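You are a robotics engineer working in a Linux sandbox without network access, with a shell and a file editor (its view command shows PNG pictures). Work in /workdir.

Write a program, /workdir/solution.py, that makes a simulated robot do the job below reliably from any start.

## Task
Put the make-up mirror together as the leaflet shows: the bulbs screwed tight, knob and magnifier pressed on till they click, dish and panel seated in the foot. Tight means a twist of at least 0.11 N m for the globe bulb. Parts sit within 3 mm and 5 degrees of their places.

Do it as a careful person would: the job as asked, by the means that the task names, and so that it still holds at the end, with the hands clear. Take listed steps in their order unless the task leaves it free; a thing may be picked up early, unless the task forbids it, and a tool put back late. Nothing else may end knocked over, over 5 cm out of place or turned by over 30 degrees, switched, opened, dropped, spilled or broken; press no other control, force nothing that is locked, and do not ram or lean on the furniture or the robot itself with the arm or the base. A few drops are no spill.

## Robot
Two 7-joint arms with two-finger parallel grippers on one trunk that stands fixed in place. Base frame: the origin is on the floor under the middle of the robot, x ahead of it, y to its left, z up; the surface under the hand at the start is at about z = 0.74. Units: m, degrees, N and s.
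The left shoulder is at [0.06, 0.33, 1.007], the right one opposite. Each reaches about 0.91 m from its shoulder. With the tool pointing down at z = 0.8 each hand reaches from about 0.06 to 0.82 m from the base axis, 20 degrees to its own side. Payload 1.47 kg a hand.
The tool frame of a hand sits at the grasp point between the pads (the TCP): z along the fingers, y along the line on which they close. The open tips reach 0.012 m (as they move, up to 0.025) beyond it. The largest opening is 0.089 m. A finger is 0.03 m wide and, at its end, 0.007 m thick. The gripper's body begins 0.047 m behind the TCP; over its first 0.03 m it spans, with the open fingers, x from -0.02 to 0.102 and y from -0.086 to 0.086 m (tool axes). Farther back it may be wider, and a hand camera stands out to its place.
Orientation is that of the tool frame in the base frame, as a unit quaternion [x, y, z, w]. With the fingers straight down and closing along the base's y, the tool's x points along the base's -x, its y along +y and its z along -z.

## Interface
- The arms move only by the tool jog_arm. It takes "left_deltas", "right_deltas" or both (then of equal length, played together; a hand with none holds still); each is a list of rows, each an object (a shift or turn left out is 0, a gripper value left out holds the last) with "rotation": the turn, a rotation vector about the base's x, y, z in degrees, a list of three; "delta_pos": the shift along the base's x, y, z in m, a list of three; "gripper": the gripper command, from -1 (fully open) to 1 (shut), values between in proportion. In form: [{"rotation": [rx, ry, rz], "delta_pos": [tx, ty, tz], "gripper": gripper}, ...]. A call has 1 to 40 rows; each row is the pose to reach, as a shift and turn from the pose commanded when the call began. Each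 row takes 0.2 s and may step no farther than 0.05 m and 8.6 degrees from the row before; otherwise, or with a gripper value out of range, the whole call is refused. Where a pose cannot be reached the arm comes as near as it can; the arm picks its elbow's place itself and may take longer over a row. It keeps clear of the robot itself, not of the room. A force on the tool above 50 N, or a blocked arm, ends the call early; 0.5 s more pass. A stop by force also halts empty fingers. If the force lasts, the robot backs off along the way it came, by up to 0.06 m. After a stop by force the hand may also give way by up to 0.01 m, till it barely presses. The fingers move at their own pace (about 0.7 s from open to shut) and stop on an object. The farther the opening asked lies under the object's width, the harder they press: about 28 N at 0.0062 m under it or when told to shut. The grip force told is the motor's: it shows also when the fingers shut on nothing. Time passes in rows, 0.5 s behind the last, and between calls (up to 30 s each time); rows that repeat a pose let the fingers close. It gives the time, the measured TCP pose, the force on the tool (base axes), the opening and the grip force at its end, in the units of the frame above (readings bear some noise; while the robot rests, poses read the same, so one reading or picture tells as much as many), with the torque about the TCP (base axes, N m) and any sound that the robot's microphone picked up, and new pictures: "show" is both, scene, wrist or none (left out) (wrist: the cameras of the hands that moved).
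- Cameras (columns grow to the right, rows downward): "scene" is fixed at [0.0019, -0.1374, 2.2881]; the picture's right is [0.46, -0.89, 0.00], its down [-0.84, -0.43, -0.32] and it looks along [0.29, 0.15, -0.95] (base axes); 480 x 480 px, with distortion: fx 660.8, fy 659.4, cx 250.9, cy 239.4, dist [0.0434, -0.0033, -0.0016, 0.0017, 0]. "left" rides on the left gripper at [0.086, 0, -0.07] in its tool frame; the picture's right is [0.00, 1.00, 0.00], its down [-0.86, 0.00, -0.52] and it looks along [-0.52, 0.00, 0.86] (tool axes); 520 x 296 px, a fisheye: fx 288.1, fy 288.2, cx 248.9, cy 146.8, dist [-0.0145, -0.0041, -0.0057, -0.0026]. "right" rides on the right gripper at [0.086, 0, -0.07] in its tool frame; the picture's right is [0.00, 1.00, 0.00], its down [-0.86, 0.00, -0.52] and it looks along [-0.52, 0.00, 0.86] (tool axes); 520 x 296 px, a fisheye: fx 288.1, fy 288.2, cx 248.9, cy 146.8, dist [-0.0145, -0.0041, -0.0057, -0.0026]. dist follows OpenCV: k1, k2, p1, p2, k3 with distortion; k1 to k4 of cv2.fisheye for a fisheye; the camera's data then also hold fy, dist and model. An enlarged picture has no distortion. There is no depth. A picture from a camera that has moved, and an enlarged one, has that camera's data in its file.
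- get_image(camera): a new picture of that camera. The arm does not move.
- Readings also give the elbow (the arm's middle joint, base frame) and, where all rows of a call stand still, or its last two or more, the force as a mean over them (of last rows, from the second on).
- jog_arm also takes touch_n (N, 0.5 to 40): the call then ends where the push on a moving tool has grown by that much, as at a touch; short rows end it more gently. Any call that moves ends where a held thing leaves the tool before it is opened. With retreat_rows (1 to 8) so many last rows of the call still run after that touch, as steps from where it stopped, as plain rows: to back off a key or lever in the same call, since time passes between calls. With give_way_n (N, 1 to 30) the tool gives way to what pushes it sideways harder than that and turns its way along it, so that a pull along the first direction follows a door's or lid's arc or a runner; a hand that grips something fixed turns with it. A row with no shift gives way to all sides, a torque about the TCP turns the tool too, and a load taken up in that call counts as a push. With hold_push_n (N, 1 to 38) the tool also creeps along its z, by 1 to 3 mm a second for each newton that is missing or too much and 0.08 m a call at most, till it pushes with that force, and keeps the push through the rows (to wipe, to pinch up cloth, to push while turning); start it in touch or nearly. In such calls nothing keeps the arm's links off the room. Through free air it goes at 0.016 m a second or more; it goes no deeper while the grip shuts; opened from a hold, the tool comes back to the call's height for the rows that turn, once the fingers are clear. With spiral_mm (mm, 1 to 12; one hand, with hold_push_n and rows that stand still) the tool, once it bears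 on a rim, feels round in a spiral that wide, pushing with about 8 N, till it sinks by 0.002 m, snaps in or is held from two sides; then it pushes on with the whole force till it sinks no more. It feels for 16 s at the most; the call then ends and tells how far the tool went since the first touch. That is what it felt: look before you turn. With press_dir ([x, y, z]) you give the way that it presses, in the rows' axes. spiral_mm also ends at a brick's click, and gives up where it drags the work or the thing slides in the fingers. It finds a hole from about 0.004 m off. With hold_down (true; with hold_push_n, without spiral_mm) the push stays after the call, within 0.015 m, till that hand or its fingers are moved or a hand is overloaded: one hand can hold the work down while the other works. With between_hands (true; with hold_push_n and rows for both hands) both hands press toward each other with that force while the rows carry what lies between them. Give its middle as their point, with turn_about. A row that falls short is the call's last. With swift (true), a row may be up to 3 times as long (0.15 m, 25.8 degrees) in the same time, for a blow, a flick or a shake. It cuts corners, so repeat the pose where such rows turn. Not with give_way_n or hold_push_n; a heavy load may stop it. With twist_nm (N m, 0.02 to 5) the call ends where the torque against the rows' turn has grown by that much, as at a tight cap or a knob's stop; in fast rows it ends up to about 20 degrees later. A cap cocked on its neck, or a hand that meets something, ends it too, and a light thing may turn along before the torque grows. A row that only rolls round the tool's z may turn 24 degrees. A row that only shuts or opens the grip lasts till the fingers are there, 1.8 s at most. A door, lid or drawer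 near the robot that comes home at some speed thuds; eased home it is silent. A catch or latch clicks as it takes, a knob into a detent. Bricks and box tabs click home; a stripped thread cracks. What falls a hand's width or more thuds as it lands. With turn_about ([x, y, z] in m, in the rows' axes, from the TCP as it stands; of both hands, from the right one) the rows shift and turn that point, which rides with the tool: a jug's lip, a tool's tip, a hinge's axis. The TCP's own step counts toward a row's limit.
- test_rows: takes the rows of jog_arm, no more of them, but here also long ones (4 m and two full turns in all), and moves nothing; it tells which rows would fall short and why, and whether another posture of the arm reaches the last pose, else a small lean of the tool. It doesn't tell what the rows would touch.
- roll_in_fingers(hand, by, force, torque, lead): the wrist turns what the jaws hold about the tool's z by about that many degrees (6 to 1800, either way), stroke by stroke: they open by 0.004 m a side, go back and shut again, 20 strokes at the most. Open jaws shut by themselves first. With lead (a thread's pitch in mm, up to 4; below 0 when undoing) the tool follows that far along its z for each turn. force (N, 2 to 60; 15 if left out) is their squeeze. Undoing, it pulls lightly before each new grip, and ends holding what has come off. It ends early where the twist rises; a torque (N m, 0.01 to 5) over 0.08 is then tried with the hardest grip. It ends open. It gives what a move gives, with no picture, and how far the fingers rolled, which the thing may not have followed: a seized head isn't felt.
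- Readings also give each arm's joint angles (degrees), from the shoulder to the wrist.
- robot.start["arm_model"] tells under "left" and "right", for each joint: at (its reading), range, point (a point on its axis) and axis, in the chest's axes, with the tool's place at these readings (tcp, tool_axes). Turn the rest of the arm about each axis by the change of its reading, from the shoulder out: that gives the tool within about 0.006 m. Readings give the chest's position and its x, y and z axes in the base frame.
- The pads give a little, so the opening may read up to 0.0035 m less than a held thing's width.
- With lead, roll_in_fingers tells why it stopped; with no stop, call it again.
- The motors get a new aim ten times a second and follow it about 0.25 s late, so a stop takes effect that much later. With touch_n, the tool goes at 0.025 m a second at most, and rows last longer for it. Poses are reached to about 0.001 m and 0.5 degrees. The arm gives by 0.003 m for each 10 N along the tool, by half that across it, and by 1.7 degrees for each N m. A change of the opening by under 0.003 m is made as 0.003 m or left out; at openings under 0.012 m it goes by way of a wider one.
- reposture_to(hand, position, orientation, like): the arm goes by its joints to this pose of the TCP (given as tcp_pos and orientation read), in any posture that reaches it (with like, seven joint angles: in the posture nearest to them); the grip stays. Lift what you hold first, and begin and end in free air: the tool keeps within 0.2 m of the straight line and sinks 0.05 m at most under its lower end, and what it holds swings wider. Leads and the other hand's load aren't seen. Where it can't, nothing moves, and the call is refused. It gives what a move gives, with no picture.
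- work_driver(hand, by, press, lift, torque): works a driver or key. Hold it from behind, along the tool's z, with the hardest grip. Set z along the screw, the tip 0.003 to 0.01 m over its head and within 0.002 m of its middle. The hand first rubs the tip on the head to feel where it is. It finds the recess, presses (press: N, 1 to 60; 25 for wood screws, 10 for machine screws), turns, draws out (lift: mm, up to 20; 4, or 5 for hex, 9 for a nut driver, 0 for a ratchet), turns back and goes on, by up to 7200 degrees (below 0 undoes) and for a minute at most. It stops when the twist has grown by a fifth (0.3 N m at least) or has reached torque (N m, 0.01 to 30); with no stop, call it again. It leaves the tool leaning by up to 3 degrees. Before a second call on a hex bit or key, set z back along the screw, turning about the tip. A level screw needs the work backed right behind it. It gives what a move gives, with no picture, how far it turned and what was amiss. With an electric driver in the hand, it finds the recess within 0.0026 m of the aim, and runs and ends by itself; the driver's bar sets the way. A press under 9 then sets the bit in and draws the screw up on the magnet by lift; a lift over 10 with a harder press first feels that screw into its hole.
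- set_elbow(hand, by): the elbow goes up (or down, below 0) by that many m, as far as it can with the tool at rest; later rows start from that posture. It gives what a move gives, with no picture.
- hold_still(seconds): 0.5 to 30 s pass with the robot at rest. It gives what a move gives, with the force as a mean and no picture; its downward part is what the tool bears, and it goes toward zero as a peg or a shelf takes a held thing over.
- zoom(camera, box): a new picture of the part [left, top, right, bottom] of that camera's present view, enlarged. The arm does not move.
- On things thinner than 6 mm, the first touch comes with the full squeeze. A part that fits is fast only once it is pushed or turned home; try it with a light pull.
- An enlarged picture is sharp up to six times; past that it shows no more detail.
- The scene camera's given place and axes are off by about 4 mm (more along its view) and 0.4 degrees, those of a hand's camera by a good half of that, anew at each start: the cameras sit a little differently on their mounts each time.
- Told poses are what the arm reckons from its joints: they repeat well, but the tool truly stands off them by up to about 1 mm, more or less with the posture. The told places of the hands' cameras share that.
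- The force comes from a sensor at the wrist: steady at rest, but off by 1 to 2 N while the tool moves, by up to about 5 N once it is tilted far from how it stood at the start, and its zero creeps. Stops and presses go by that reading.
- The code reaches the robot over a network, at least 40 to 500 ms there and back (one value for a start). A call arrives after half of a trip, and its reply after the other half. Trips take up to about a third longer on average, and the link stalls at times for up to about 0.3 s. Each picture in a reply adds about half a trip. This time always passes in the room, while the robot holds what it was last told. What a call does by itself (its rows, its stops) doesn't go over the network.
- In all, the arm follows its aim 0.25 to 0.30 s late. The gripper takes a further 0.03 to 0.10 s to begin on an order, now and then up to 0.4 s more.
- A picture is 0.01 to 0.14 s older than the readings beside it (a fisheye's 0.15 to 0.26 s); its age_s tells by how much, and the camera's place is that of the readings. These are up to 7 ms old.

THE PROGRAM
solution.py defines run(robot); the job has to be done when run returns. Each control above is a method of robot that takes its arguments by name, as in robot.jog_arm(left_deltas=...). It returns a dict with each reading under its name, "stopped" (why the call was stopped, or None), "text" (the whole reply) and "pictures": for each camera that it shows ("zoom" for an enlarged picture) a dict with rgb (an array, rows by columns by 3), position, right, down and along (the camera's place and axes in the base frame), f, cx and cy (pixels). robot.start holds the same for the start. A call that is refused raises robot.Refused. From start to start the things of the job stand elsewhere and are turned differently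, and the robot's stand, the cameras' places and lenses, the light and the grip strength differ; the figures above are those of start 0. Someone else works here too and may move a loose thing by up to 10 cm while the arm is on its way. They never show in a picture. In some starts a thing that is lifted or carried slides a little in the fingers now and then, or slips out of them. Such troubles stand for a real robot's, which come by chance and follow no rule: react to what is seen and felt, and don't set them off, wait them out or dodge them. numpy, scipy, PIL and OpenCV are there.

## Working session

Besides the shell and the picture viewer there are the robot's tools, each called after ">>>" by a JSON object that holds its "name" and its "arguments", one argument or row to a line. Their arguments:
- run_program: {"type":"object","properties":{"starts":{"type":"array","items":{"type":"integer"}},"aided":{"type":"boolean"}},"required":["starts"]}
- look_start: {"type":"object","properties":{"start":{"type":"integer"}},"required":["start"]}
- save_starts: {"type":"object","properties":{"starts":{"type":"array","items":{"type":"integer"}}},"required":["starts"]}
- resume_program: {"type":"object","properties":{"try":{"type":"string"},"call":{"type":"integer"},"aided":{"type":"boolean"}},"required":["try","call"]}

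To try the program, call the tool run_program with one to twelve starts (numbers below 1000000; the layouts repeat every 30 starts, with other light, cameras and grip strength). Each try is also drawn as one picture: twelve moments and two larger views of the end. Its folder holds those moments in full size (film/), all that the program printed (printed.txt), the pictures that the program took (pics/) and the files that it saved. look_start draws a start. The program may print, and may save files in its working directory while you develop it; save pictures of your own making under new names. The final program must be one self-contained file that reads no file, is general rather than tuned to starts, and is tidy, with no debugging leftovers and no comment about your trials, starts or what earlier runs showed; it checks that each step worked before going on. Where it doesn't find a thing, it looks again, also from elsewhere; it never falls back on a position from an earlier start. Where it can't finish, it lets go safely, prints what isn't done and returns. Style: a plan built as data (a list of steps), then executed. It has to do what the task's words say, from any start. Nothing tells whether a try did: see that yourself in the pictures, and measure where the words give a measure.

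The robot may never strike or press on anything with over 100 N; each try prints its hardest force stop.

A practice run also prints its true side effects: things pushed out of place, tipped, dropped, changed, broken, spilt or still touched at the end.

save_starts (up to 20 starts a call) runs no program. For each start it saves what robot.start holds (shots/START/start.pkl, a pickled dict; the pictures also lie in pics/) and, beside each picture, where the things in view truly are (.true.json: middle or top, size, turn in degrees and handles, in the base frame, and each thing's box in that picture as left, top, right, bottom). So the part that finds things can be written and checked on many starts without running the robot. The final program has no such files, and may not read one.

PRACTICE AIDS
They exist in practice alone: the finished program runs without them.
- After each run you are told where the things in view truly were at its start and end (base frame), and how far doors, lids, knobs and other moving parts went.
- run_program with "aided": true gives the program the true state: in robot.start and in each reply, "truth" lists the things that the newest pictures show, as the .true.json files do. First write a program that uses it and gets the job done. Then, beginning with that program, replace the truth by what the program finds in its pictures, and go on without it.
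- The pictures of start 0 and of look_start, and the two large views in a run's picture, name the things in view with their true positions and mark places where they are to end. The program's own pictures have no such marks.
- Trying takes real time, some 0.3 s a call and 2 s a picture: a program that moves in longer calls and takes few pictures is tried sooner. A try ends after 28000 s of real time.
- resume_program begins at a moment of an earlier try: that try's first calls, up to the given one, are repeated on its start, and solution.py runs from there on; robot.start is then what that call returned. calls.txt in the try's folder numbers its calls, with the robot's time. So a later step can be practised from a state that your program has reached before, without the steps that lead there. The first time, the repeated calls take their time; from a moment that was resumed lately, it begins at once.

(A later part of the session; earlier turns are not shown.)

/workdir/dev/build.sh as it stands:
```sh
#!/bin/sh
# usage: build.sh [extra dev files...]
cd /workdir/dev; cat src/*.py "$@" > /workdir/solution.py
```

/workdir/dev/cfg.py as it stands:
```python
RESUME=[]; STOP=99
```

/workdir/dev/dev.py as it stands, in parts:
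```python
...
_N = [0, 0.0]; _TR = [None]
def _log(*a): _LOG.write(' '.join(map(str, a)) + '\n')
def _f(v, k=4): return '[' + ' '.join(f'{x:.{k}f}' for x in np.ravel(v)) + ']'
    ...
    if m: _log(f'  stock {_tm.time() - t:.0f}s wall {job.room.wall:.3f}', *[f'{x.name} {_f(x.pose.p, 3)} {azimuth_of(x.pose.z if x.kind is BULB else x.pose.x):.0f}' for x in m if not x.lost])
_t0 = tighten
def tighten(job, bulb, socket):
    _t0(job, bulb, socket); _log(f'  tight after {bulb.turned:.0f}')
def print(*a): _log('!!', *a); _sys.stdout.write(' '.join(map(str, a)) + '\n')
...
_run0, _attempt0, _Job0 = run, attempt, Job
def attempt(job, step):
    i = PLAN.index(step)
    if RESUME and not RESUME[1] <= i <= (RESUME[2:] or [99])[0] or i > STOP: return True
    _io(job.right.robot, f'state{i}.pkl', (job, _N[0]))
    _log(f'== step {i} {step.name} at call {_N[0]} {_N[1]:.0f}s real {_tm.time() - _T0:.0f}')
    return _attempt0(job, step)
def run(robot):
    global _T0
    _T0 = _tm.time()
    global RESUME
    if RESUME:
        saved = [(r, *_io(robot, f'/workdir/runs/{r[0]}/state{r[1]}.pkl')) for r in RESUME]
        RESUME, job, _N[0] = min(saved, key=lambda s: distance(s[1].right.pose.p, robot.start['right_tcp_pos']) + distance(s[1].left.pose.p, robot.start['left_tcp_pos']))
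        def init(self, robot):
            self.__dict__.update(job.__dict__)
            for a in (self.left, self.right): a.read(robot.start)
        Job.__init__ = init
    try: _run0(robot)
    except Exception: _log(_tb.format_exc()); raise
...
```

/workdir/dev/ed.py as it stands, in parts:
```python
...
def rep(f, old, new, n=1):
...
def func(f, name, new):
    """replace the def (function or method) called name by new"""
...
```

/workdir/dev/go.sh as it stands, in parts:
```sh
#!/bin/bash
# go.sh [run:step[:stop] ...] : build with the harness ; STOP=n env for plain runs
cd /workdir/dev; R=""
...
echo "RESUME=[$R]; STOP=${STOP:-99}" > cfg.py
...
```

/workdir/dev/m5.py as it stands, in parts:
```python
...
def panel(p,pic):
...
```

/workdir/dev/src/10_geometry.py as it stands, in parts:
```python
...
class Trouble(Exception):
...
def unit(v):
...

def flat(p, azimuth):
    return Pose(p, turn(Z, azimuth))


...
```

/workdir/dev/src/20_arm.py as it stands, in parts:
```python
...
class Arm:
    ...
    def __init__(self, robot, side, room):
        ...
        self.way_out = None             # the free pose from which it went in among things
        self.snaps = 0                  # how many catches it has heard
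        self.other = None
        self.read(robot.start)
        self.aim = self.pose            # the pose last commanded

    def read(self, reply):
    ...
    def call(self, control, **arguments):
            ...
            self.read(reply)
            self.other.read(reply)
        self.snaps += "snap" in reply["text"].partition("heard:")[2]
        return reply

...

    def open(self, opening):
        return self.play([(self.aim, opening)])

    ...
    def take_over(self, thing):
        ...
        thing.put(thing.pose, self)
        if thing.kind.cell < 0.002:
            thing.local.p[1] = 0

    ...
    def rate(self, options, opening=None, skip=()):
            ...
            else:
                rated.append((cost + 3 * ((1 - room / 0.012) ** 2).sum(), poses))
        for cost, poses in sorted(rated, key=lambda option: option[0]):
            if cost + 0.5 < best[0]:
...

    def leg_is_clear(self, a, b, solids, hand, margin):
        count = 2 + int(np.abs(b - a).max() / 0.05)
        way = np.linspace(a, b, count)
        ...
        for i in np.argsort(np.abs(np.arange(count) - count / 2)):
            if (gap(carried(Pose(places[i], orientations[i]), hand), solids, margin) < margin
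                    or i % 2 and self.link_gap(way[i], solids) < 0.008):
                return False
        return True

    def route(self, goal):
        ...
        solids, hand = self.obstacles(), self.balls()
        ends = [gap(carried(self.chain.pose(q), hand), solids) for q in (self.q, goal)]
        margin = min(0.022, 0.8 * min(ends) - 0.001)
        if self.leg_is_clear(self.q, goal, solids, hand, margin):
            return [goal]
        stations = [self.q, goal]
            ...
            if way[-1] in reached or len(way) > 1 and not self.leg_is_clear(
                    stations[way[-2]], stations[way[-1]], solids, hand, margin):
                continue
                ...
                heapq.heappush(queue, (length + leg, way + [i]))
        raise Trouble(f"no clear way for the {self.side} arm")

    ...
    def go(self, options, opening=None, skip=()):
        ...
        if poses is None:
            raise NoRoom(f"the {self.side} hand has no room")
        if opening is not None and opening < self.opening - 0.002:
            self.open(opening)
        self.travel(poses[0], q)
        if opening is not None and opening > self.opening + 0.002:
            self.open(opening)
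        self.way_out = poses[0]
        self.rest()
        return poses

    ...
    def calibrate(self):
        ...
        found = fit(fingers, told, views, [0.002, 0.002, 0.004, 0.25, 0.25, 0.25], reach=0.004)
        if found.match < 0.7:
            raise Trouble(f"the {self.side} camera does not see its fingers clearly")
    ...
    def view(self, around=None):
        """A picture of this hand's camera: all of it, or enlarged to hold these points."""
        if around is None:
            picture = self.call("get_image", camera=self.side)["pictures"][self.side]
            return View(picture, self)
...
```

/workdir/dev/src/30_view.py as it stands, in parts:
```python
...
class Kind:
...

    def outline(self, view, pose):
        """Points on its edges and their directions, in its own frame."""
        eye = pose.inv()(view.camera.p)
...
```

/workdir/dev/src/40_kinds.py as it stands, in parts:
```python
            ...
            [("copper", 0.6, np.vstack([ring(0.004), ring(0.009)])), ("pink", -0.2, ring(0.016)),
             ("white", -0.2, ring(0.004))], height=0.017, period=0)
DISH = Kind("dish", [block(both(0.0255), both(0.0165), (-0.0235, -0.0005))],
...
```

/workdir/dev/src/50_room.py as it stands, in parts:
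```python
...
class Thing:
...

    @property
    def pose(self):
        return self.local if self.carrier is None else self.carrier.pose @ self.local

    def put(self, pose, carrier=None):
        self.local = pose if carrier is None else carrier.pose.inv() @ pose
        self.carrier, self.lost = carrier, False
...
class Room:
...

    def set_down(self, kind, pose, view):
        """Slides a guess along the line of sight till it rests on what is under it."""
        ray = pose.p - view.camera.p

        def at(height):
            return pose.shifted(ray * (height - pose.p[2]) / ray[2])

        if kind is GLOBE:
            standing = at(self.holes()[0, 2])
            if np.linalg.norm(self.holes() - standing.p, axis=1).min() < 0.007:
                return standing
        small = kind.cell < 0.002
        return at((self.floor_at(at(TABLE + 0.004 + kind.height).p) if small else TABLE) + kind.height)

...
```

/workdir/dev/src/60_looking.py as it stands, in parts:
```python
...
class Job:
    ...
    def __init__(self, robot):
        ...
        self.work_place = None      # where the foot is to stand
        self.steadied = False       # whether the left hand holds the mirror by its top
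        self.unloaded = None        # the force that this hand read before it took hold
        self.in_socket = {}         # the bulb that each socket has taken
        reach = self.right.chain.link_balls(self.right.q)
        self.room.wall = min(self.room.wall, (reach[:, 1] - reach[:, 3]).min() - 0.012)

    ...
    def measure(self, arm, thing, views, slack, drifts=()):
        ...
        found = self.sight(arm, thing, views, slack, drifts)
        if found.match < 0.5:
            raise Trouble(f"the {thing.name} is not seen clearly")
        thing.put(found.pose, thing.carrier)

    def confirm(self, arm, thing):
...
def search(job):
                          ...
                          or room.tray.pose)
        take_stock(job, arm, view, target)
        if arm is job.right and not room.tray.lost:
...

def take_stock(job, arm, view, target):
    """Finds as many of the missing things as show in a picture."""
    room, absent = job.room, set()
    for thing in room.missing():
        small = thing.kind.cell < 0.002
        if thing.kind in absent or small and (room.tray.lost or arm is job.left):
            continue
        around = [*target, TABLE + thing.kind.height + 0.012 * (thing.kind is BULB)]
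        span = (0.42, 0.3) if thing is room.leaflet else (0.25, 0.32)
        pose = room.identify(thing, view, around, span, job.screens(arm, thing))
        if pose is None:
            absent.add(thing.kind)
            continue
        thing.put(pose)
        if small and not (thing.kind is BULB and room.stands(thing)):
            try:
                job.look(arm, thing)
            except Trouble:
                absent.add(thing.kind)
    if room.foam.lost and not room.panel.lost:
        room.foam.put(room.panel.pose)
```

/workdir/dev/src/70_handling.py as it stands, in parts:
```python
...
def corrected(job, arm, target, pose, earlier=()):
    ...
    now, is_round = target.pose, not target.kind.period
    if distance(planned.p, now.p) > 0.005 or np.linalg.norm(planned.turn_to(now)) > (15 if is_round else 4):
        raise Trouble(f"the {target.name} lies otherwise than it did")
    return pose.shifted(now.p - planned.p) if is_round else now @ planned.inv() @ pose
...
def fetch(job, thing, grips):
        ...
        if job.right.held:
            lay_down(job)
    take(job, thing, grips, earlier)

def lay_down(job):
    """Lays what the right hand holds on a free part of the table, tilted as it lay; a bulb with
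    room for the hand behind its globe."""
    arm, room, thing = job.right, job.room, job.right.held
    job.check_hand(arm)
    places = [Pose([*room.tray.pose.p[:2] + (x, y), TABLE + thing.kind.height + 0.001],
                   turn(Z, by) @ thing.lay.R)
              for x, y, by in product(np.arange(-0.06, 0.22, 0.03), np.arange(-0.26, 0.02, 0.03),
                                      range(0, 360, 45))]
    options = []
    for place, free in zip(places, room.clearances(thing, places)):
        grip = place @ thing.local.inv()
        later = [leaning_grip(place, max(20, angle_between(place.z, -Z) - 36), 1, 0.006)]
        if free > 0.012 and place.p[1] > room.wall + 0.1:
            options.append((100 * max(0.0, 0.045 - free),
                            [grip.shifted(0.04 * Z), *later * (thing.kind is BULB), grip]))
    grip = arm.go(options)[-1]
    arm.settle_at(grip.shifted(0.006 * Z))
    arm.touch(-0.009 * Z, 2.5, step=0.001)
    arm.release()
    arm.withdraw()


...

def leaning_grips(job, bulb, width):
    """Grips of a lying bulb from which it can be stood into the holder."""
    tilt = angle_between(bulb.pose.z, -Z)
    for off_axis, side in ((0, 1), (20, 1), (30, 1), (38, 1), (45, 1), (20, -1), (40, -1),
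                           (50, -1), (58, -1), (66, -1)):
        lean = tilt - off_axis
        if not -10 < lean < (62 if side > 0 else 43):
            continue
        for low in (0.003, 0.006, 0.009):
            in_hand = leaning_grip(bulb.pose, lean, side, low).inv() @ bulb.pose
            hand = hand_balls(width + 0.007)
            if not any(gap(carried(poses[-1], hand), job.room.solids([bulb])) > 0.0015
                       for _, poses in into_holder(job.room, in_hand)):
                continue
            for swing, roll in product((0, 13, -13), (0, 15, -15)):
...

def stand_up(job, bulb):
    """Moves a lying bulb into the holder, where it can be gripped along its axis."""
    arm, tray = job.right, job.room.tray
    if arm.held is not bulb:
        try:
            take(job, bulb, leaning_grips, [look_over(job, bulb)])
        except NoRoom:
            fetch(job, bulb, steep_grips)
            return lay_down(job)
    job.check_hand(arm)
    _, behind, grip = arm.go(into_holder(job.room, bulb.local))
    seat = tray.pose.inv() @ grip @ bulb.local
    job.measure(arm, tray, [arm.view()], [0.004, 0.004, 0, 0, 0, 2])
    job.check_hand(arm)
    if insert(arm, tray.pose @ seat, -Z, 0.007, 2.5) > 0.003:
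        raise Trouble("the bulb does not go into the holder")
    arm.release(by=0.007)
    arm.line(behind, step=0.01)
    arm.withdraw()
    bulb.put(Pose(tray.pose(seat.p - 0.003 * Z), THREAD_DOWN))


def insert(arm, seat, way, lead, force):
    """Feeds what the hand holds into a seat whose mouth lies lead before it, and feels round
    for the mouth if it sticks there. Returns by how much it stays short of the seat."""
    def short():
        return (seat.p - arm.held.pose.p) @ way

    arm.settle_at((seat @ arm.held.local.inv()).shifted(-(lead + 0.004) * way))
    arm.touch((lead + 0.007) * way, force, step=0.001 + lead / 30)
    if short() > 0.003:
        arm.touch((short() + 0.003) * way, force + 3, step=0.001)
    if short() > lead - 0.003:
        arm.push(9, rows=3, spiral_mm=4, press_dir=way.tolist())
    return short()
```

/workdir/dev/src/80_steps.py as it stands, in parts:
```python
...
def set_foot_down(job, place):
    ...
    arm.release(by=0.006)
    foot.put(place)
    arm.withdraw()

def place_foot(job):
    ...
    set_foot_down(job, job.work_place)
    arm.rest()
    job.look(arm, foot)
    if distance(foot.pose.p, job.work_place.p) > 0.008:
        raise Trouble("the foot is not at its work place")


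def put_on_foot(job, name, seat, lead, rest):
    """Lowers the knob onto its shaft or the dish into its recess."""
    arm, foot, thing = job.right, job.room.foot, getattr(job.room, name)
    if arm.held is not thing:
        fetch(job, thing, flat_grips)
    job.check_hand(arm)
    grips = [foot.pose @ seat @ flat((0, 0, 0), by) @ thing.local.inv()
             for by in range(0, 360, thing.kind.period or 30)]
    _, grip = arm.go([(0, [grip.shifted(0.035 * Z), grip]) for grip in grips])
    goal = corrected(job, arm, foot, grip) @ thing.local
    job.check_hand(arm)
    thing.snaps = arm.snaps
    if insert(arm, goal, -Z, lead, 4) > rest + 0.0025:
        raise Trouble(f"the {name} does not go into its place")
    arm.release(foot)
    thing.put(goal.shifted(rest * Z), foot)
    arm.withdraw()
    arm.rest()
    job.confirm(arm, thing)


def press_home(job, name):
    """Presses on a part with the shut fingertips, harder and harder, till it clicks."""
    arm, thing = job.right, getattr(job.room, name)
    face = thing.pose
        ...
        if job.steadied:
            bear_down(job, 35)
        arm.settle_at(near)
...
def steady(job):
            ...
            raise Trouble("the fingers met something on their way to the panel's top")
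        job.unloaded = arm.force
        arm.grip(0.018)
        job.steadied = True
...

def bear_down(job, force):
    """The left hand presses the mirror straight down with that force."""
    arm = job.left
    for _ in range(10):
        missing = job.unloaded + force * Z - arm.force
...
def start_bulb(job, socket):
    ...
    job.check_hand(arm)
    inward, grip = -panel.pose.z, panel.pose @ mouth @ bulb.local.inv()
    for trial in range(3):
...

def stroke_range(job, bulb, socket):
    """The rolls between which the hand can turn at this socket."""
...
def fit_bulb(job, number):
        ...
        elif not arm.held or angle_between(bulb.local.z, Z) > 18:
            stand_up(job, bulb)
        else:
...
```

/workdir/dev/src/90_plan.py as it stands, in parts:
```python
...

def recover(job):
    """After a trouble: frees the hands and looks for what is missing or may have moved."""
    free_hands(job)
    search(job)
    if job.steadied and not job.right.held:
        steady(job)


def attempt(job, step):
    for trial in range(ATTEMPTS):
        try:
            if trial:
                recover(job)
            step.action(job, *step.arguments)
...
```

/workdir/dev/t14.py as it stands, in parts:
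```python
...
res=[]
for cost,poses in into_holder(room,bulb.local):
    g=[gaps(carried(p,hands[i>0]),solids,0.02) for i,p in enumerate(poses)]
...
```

View /workdir/dev/m.png

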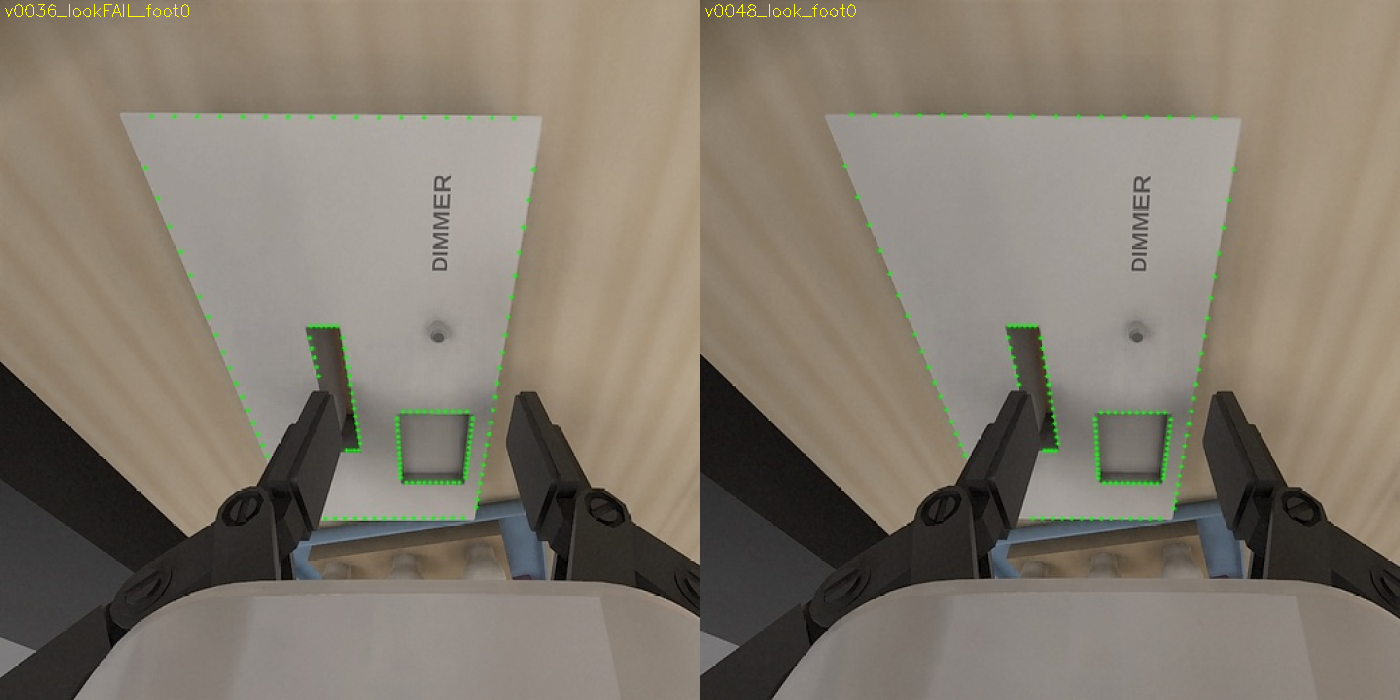

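```bash
cd /workdir/dev && cat ed.py && python3 - <<'EOF'
from ed import *
rep('20','''        self.snaps = 0                  # how many catches it has heard
''','''        self.snaps = 0                  # how many catches it has heard
        self.still = True               # whether the robot has rested since it last moved
        self.chosen = None              # the end of the way that it chose last
        self.failed = []                # the ends of ways on which the present step has failed
''')
rep('20','''            self.other.read(reply)
''','''            self.other.read(reply)
        self.still = self.other.still = control not in ("jog_arm", "reposture_to")
''')
rep('20','''    def open(self, opening):
''','''    def bear(self, force, tolerance=1.5):
        """Shifts the hand, which holds something fixed, till it reads that force."""
        for _ in range(10):
            if distance(force, self.force) > tolerance:
                self.shift(np.clip((self.force - force) / 2500, -0.004, 0.004))

    def open(self, opening):
''')
rep('20','''                rated.append((cost + 3 * ((1 - room / 0.012) ** 2).sum(), poses))
''','''                again = sum(distance(end.p, poses[-1].p) < 0.01
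                            and np.linalg.norm(end.turn_to(poses[-1])) < 18 for end in self.failed)
                rated.append((cost + 3 * ((1 - room / 0.012) ** 2).sum() + 2 * again, poses))
''')
rep('20','''    def leg_is_clear(self, a, b, solids, hand, margin):
''','''    def leg_is_clear(self, a, b, solids, hand, margins):
''')
rep('20','''            if (gap(carried(Pose(places[i], orientations[i]), hand), solids, margin) < margin
                    or i % 2 and self.link_gap(way[i], solids) < 0.008):
''','''            if (gap(carried(Pose(places[i], orientations[i]), hand), solids, 0.022) < margins[0]
                    or i % 2 and self.link_gap(way[i], solids) < margins[1]):
''')
rep('20','''        ends = [gap(carried(self.chain.pose(q), hand), solids) for q in (self.q, goal)]
        margin = min(0.022, 0.8 * min(ends) - 0.001)
        if self.leg_is_clear(self.q, goal, solids, hand, margin):
''','''        ends = min(gap(carried(self.chain.pose(q), hand), solids) for q in (self.q, goal))
        margins = (min(0.022, ends - 0.2 * abs(ends) - 0.001),
                   min(0.008, self.link_gap(self.q, solids) - 0.003))
        if self.leg_is_clear(self.q, goal, solids, hand, margins):
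''')
rep('20','stations[way[-2]], stations[way[-1]], solids, hand, margin):','stations[way[-2]], stations[way[-1]], solids, hand, margins):')
rep('20','''raise Trouble(f"no clear way for the {self.side} arm")''','''raise NoRoom(f"there is no clear way for the {self.side} arm")''')
rep('20','''            raise NoRoom(f"the {self.side} hand has no room")
''','''            raise NoRoom(f"the {self.side} hand has no room")
        self.chosen = poses[-1]
''')
rep('20','''        self.way_out = poses[0]
        self.rest()
''','''        self.way_out = poses[0]
''')
rep('20','''            self.open(opening)
            self.rest()
            edges''','''            self.open(opening)
            edges''')
rep('20','found.match < 0.7','found.match < 0.6')
rep('20','''        if around is None:
''','''        if not self.still:
            self.rest()
        if around is None:
''')
rep('40','("white", -0.2, ring(0.004))], height=0.017, period=0)','("white", -0.2, ring(0.004))], height=0.017, period=0, least=(0.4, 0.85))')
# room
func('50','set_down','''    def set_down(self, kind, pose, view):
        """Slides a guess along the line of sight till it rests on what is under it."""
        ray = pose.p - view.camera.p

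        def at(height):
            return pose.shifted(ray * (height - pose.p[2]) / ray[2])

        if kind is GLOBE:
            standing = at(self.holes()[0, 2])
            if np.linalg.norm(self.holes() - standing.p, axis=1).min() < 0.007:
                return standing
        return at((self.floor_at(pose.p) if kind.small else TABLE) + kind.height)
''')
rep('30','''    def outline(self, view, pose):
        """Points on its edges''','''    @property
    def small(self):
        return self.cell < 0.002

    def outline(self, view, pose):
        """Points on its edges''')
rep('20','thing.kind.cell < 0.002','thing.kind.small')
rep('60','''        reach = self.right.chain.link_balls(self.right.q)
''','''        reach = np.vstack([self.right.chain.link_balls(self.right.q),
                           carried(self.right.pose, self.right.balls())])
''')
rep('60','''        if found.match < 0.5:
            raise''','''        if found.match < 0.5:
            if thing in (self.room.foot, self.room.tray):
                thing.lose()
            raise''')
func('60','take_stock','''def take_stock(job, arm, view, target):
    """Finds as many of the missing things as show in a picture; small ones may also have come
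    to lie on the foot or on the panel's rest."""
    room, absent = job.room, set()
    for thing in room.missing():
        kind, screens = thing.kind, job.screens(arm, thing)
        if kind in absent or kind.small and (room.tray.lost or arm is job.left):
            continue
        areas = [([*target, TABLE + kind.height + 0.012 * (kind is BULB)],
                  (0.42, 0.3) if kind is LEAFLET else (0.25, 0.32))]
        areas += [([*base.pose.p[:2], room.floor_at(base.pose.p) + kind.height], 0.1)
                  for base in (room.foot, room.foam) if kind.small and thing.local and not base.lost]
        pose = next(filter(None, (room.identify(thing, view, *area, screens) for area in areas)), None)
        if pose:
            thing.put(pose)
            if kind.small and not (kind is BULB and room.stands(thing)):
                with suppress(Trouble):
                    job.look(arm, thing)
        if thing.lost:
            absent.add(kind)
    if room.foam.lost and not room.panel.lost:
        room.foam.put(room.panel.pose)
''')
func('70','lay_down','''def lay_down(job):
    """Lays what the right hand holds on a free part of the table, tilted as it lay; a bulb with
    room for the hand behind its globe."""
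    arm, room, thing = job.right, job.room, job.right.held
    job.check_hand(arm)
    places = [Pose([*room.tray.pose.p[:2] + (x, y), TABLE + thing.kind.height + 0.001],
                   turn(Z, by) @ thing.lay.R)
              for x, y, by in product(np.arange(-0.06, 0.22, 0.03), np.arange(-0.26, 0.02, 0.03),
                                      range(0, 360, 45))]
    options, hand, solids = [], hand_balls(0.047), room.solids([thing])
    for place, free in zip(places, room.clearances(thing, places)):
        grip = place @ thing.local.inv()
        later = leaning_grip(place, max(20, angle_between(place.z, -Z) - 36), 1, 0.006)
        if free > 0.012 and place.p[1] > room.wall + 0.1:
            cramped = thing.kind is BULB and gap(carried(later, hand), solids[1:]) < 0.008
            options.append((100 * max(0.0, 0.045 - free) + 5 * cramped, [grip.shifted(0.04 * Z), grip]))
    grip = arm.go(options)[-1]
    arm.settle_at(grip.shifted(0.006 * Z))
    arm.touch(-0.009 * Z, 2.5, step=0.001)
    arm.release()
    arm.withdraw()
''')
func('70','into_holder','''def into_holder(room, in_hand, drops=(0.003,)):
    """The ways to stand a bulb that sits so in the hand into a free hole of the holder; it is let
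    go so far above its rest as one of the drops says."""
    taken = [bulb.pose.p for bulb in room.bulbs if not bulb.carrier]
    for hole, azimuth, drop in product(room.holes(), range(0, 360, 30), drops):
        if all(distance(hole, middle) > 0.02 for middle in taken):
            grip = Pose(hole + drop * Z, axes(-Z, heading(azimuth))) @ in_hand.inv()
            near_mirror = max(0.0, 0.1 - gap(balls_at(hole), room.panel.solids(), 0.1))
            yield (40 * near_mirror + 700 * drop,
                   [grip.shifted(0.04 * Z), grip.shifted(-0.02 * grip.z), grip])
''')
func('70','leaning_grips','''def leaning_grips(job, bulb, width):
    """Grips of a lying bulb from which it can be stood into the holder."""
    tilt = angle_between(bulb.pose.z, -Z)
    hand, solids = hand_balls(width + 0.007), job.room.solids([bulb])
    for (off_axis, side), low, swing, roll in product(
            ((0, 1), (20, 1), (30, 1), (38, 1), (45, 1), (20, -1), (40, -1), (50, -1), (58, -1)),
            (0.003, 0.006, 0.009), (0, 13, -13), (0, 15, -15)):
        grip = leaning_grip(bulb.pose, tilt - off_axis, side, low, swing, roll)
        if (tilt - off_axis > -10 and gap(carried(grip, hand), solids, 0.002) > 0.001
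                and any(gap(carried(poses[-1], hand), solids, 0.003) > 0.002
                        for _, poses in into_holder(job.room, grip.inv() @ bulb.pose))):
            cost = 0.04 * off_axis + (side < 0) + 0.05 * (abs(swing) + abs(roll)) + 150 * low
            yield cost, way_in(grip, unit(Z - grip.z))
''')
func('70','stand_up','''def stand_up(job, bulb):
    """Moves a lying bulb into the holder, where it can be gripped along its axis."""
    arm, room, tray = job.right, job.room, job.room.tray
    try:
        if arm.held is not bulb:
            take(job, bulb, leaning_grips, [look_over(job, bulb)])
        job.check_hand(arm)
        _, behind, grip = arm.go(into_holder(room, bulb.local, (0.003, 0.006)))
    except NoRoom:
        if arm.held is not bulb:
            fetch(job, bulb, steep_grips)
        return lay_down(job)
    seat = tray.pose.inv() @ grip @ bulb.local
    job.measure(arm, tray, [arm.view()], [0.004, 0.004, 0, 0, 0, 2])
    job.check_hand(arm)
    if insert(arm, tray.pose @ seat, -Z, STANDING + 0.01 - seat.p[2], 2.5) > 0.003:
        raise Trouble("the bulb does not go into the holder")
    arm.release(by=0.007)
    arm.line(behind, step=0.01)
    arm.withdraw()
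    bulb.put(Pose(tray.pose([*seat.p[:2], STANDING]), THREAD_DOWN))
''')
func('70','insert','''def insert(arm, seat, way, lead, force):
    """Feeds what the hand holds into a seat whose mouth lies lead before it. If it sticks there,
    pushes harder and then feels round for the mouth. Returns by how much it stays short."""
    def short():
        return (seat.p - arm.held.pose.p) @ way

    arm.settle_at((seat @ arm.held.local.inv()).shifted(-(lead + 0.004) * way))
    free = arm.force
    arm.touch((lead + 0.007) * way, force, step=0.001 + lead / 30)
    if short() > 0.0025:
        arm.push(8, rows=int(5 + 400 * lead), press_dir=way.tolist())
        if short() > max(0.0025, lead - 0.003):
            arm.push(9, rows=3, spiral_mm=4, press_dir=way.tolist())
        arm.bear(free - 3 * way, 2.0)
    return short()
''')
rep('80','''    foot.put(place)
    arm.withdraw()''','''    foot.put(place)
    arm.withdraw()''')
rep('80','''    arm.rest()
    job.look(arm, foot)
    if distance''','''    job.look(arm, foot)
    if distance''')
func('80','put_on_foot','''def put_on_foot(job, name, seat, lead, rest):
    """Lowers the knob onto its shaft or the dish into its recess."""
    arm, foot, thing = job.right, job.room.foot, getattr(job.room, name)
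    if thing.carrier is not foot:
        if arm.held is not thing:
            fetch(job, thing, flat_grips)
        job.check_hand(arm)
        grips = [foot.pose @ seat @ flat((0, 0, 0), by) @ thing.local.inv()
                 for by in range(0, 360, thing.kind.period or 30)]
        _, grip = arm.go([(0, [grip.shifted(0.035 * Z), grip]) for grip in grips])
        goal = corrected(job, arm, foot, grip) @ thing.local
        job.check_hand(arm)
        thing.snaps = arm.snaps
        if insert(arm, goal, -Z, lead, 4) > rest + 0.0025:
            raise Trouble(f"the {name} does not go into its place")
        arm.release(foot)
        thing.put(goal.shifted(rest * Z), foot)
        arm.withdraw()
    else:
        arm.aim_camera(thing.pose.p, [(0, thing.pose.p + 0.2 * heading(azimuth, 70))
                                      for azimuth in (180, 225, 270)])
    job.look(arm, foot)
    job.confirm(arm, thing)
''')
func('80','bear_down','''def bear_down(job, force):
    """The left hand presses the mirror straight down with that force."""
    job.left.bear(job.unloaded + force * Z, 2.5)
''')
rep('80','''        job.unloaded = arm.force
''','''        job.unloaded = arm.force
''')
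s=open('src/80_steps.py').read()
a=s.index("    inward, grip = -panel.pose.z, panel.pose @ mouth"); b=s.index("def stroke_range")
s=s[:a]+'''    inward, free = -panel.pose.z, arm.force
    for _ in range(2):
        if insert(arm, panel.pose @ mouth, inward, 0.004, 2.5) > 0.003:
            raise Trouble("the bulb does not go into its socket")
        arm.bear(free - 3 * inward)
        arm.line(arm.aim.turned(inward, 90, bulb.pose.p).shifted(0.0006 * inward), swing=6)
        if is_caught(arm, inward, free):
            arm.bear(free)
            arm.release(panel, by=0.007)
            bulb.turned = 90.0
            return bulb
        arm.line(arm.aim.turned(inward, -90, bulb.pose.p), swing=6)
    raise Trouble("the bulb's thread does not take")


def is_caught(arm, inward, free):
    """Pulls lightly at what the hand holds, and tells whether that stays where it is."""
    begin = arm.pose.p
    for by in (0.003, 0.002, 0.002, 0.002):
        arm.shift(-by * inward, step=0.001)
        if (arm.force - free) @ inward > 2.5:
            return True
        if (begin - arm.pose.p) @ inward > 0.004:
            break
    return False


'''+s[b:]
open('src/80_steps.py','w').write(s)
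func('90','recover','''def recover(job):
    """After a trouble: frees the hands and looks for what is missing or may have moved."""
    free_hands(job)
    search(job)
    foot = job.room.foot
    if job.steadied:
        if not job.right.held:
            steady(job)
    elif job.foot_placed and not foot.carrier and not is_near(foot.pose, job.work_place, 0.02, 8):
        if job.right.held:
            lay_down(job)
        place_foot(job)
''')
func('90','attempt','''def attempt(job, step):
    """Does a step; after a trouble it tries again, and then prefers other ways."""
    arms = job.left, job.right
    for arm in arms:
        arm.failed = []
    for trial in range(ATTEMPTS):
        try:
            if trial:
                recover(job)
            step.action(job, *step.arguments)
            return True
        except Trouble as trouble:
            print(f"{step.name}: {trouble}")
            for arm in arms:
                arm.failed += [arm.chosen] * bool(arm.chosen)
                arm.chosen = None
    return False
''')
rep('10','''def flat(p, azimuth):''','''def is_near(a, b, metres, degrees):
    return distance(a.p, b.p) < metres and np.linalg.norm(a.turn_to(b)) < degrees


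def flat(p, azimuth):''')
rep('20','''                again = sum(distance(end.p, poses[-1].p) < 0.01
                            and np.linalg.norm(end.turn_to(poses[-1])) < 18 for end in self.failed)
''','''                again = sum(is_near(end, poses[-1], 0.01, 18) for end in self.failed)
''')
rep('70','''    if distance(planned.p, now.p) > 0.005 or np.linalg.norm(planned.turn_to(now)) > (15 if is_round else 4):
''','''    if not is_near(planned, now, 0.005, 15 if is_round else 4):
''')
rep('60','''        self.steadied = False ''','''        self.foot_placed = False    # whether it has been stood there
        self.steadied = False ''')
rep('80','''    if distance(foot.pose.p, job.work_place.p) > 0.008:
        raise Trouble("the foot is not at its work place")
''','''    if not is_near(foot.pose, job.work_place, 0.008, 5):
        raise Trouble("the foot is not at its work place")
    job.foot_placed = True
''')
EOF
./go.sh; grep -n "rest()" src/*.py
```

```text
"""tiny helper: rep(file, old, new)"""
import glob
def rep(f, old, new, n=1):
    p = glob.glob(f'/workdir/dev/src/{f}*.py')[0] if f[0].isdigit() else f'/workdir/dev/{f}'
    s = open(p).read()
    assert s.count(old) == n, (f, s.count(old), old[:70])
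    open(p, 'w').write(s.replace(old, new))
def func(f, name, new):
    """replace the def (function or method) called name by new"""
    import re
    p = glob.glob(f'/workdir/dev/src/{f}*.py')[0]
    L = open(p).read().split('\n')
    idx = [i for i, l in enumerate(L) if re.match(r'\s*(def|class) ' + name + r'\b', l)]
    assert len(idx) == 1, (name, idx)
    i = idx[0]; ind = len(L[i]) - len(L[i].lstrip()); j = i + 1
    while j < len(L) and (not L[j].strip() or len(L[j]) - len(L[j].lstrip()) > ind): j += 1
    while not L[j - 1].strip(): j -= 1
    if not new:
        while j < len(L) and not L[j].strip(): j += 1
    L[i:j] = new.strip('\n').split('\n') if new else []
    open(p, 'w').write('\n'.join(L))
src/20_arm.py:467:            self.rest()
src/90_plan.py:27:    job.right.rest()
```

```bash
cd /workdir/dev && python3 - <<'EOF'
from ed import *
rep('dev.py','''_t0 = tighten
''','''_i0 = insert
def insert(arm, seat, way, lead, force):
    n = _N[0]; s = _i0(arm, seat, way, lead, force); d = arm.held.pose.p - seat.p
    _log(f'  insert {arm.held.name} lead {lead:.3f} short {1000 * s:.1f} lateral', _f(1000 * (d - (d @ way) * way), 1), 'calls', _N[0] - n); return s
_t0 = tighten
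''')
EOF
./go.sh; nproc
```

```text
2
```

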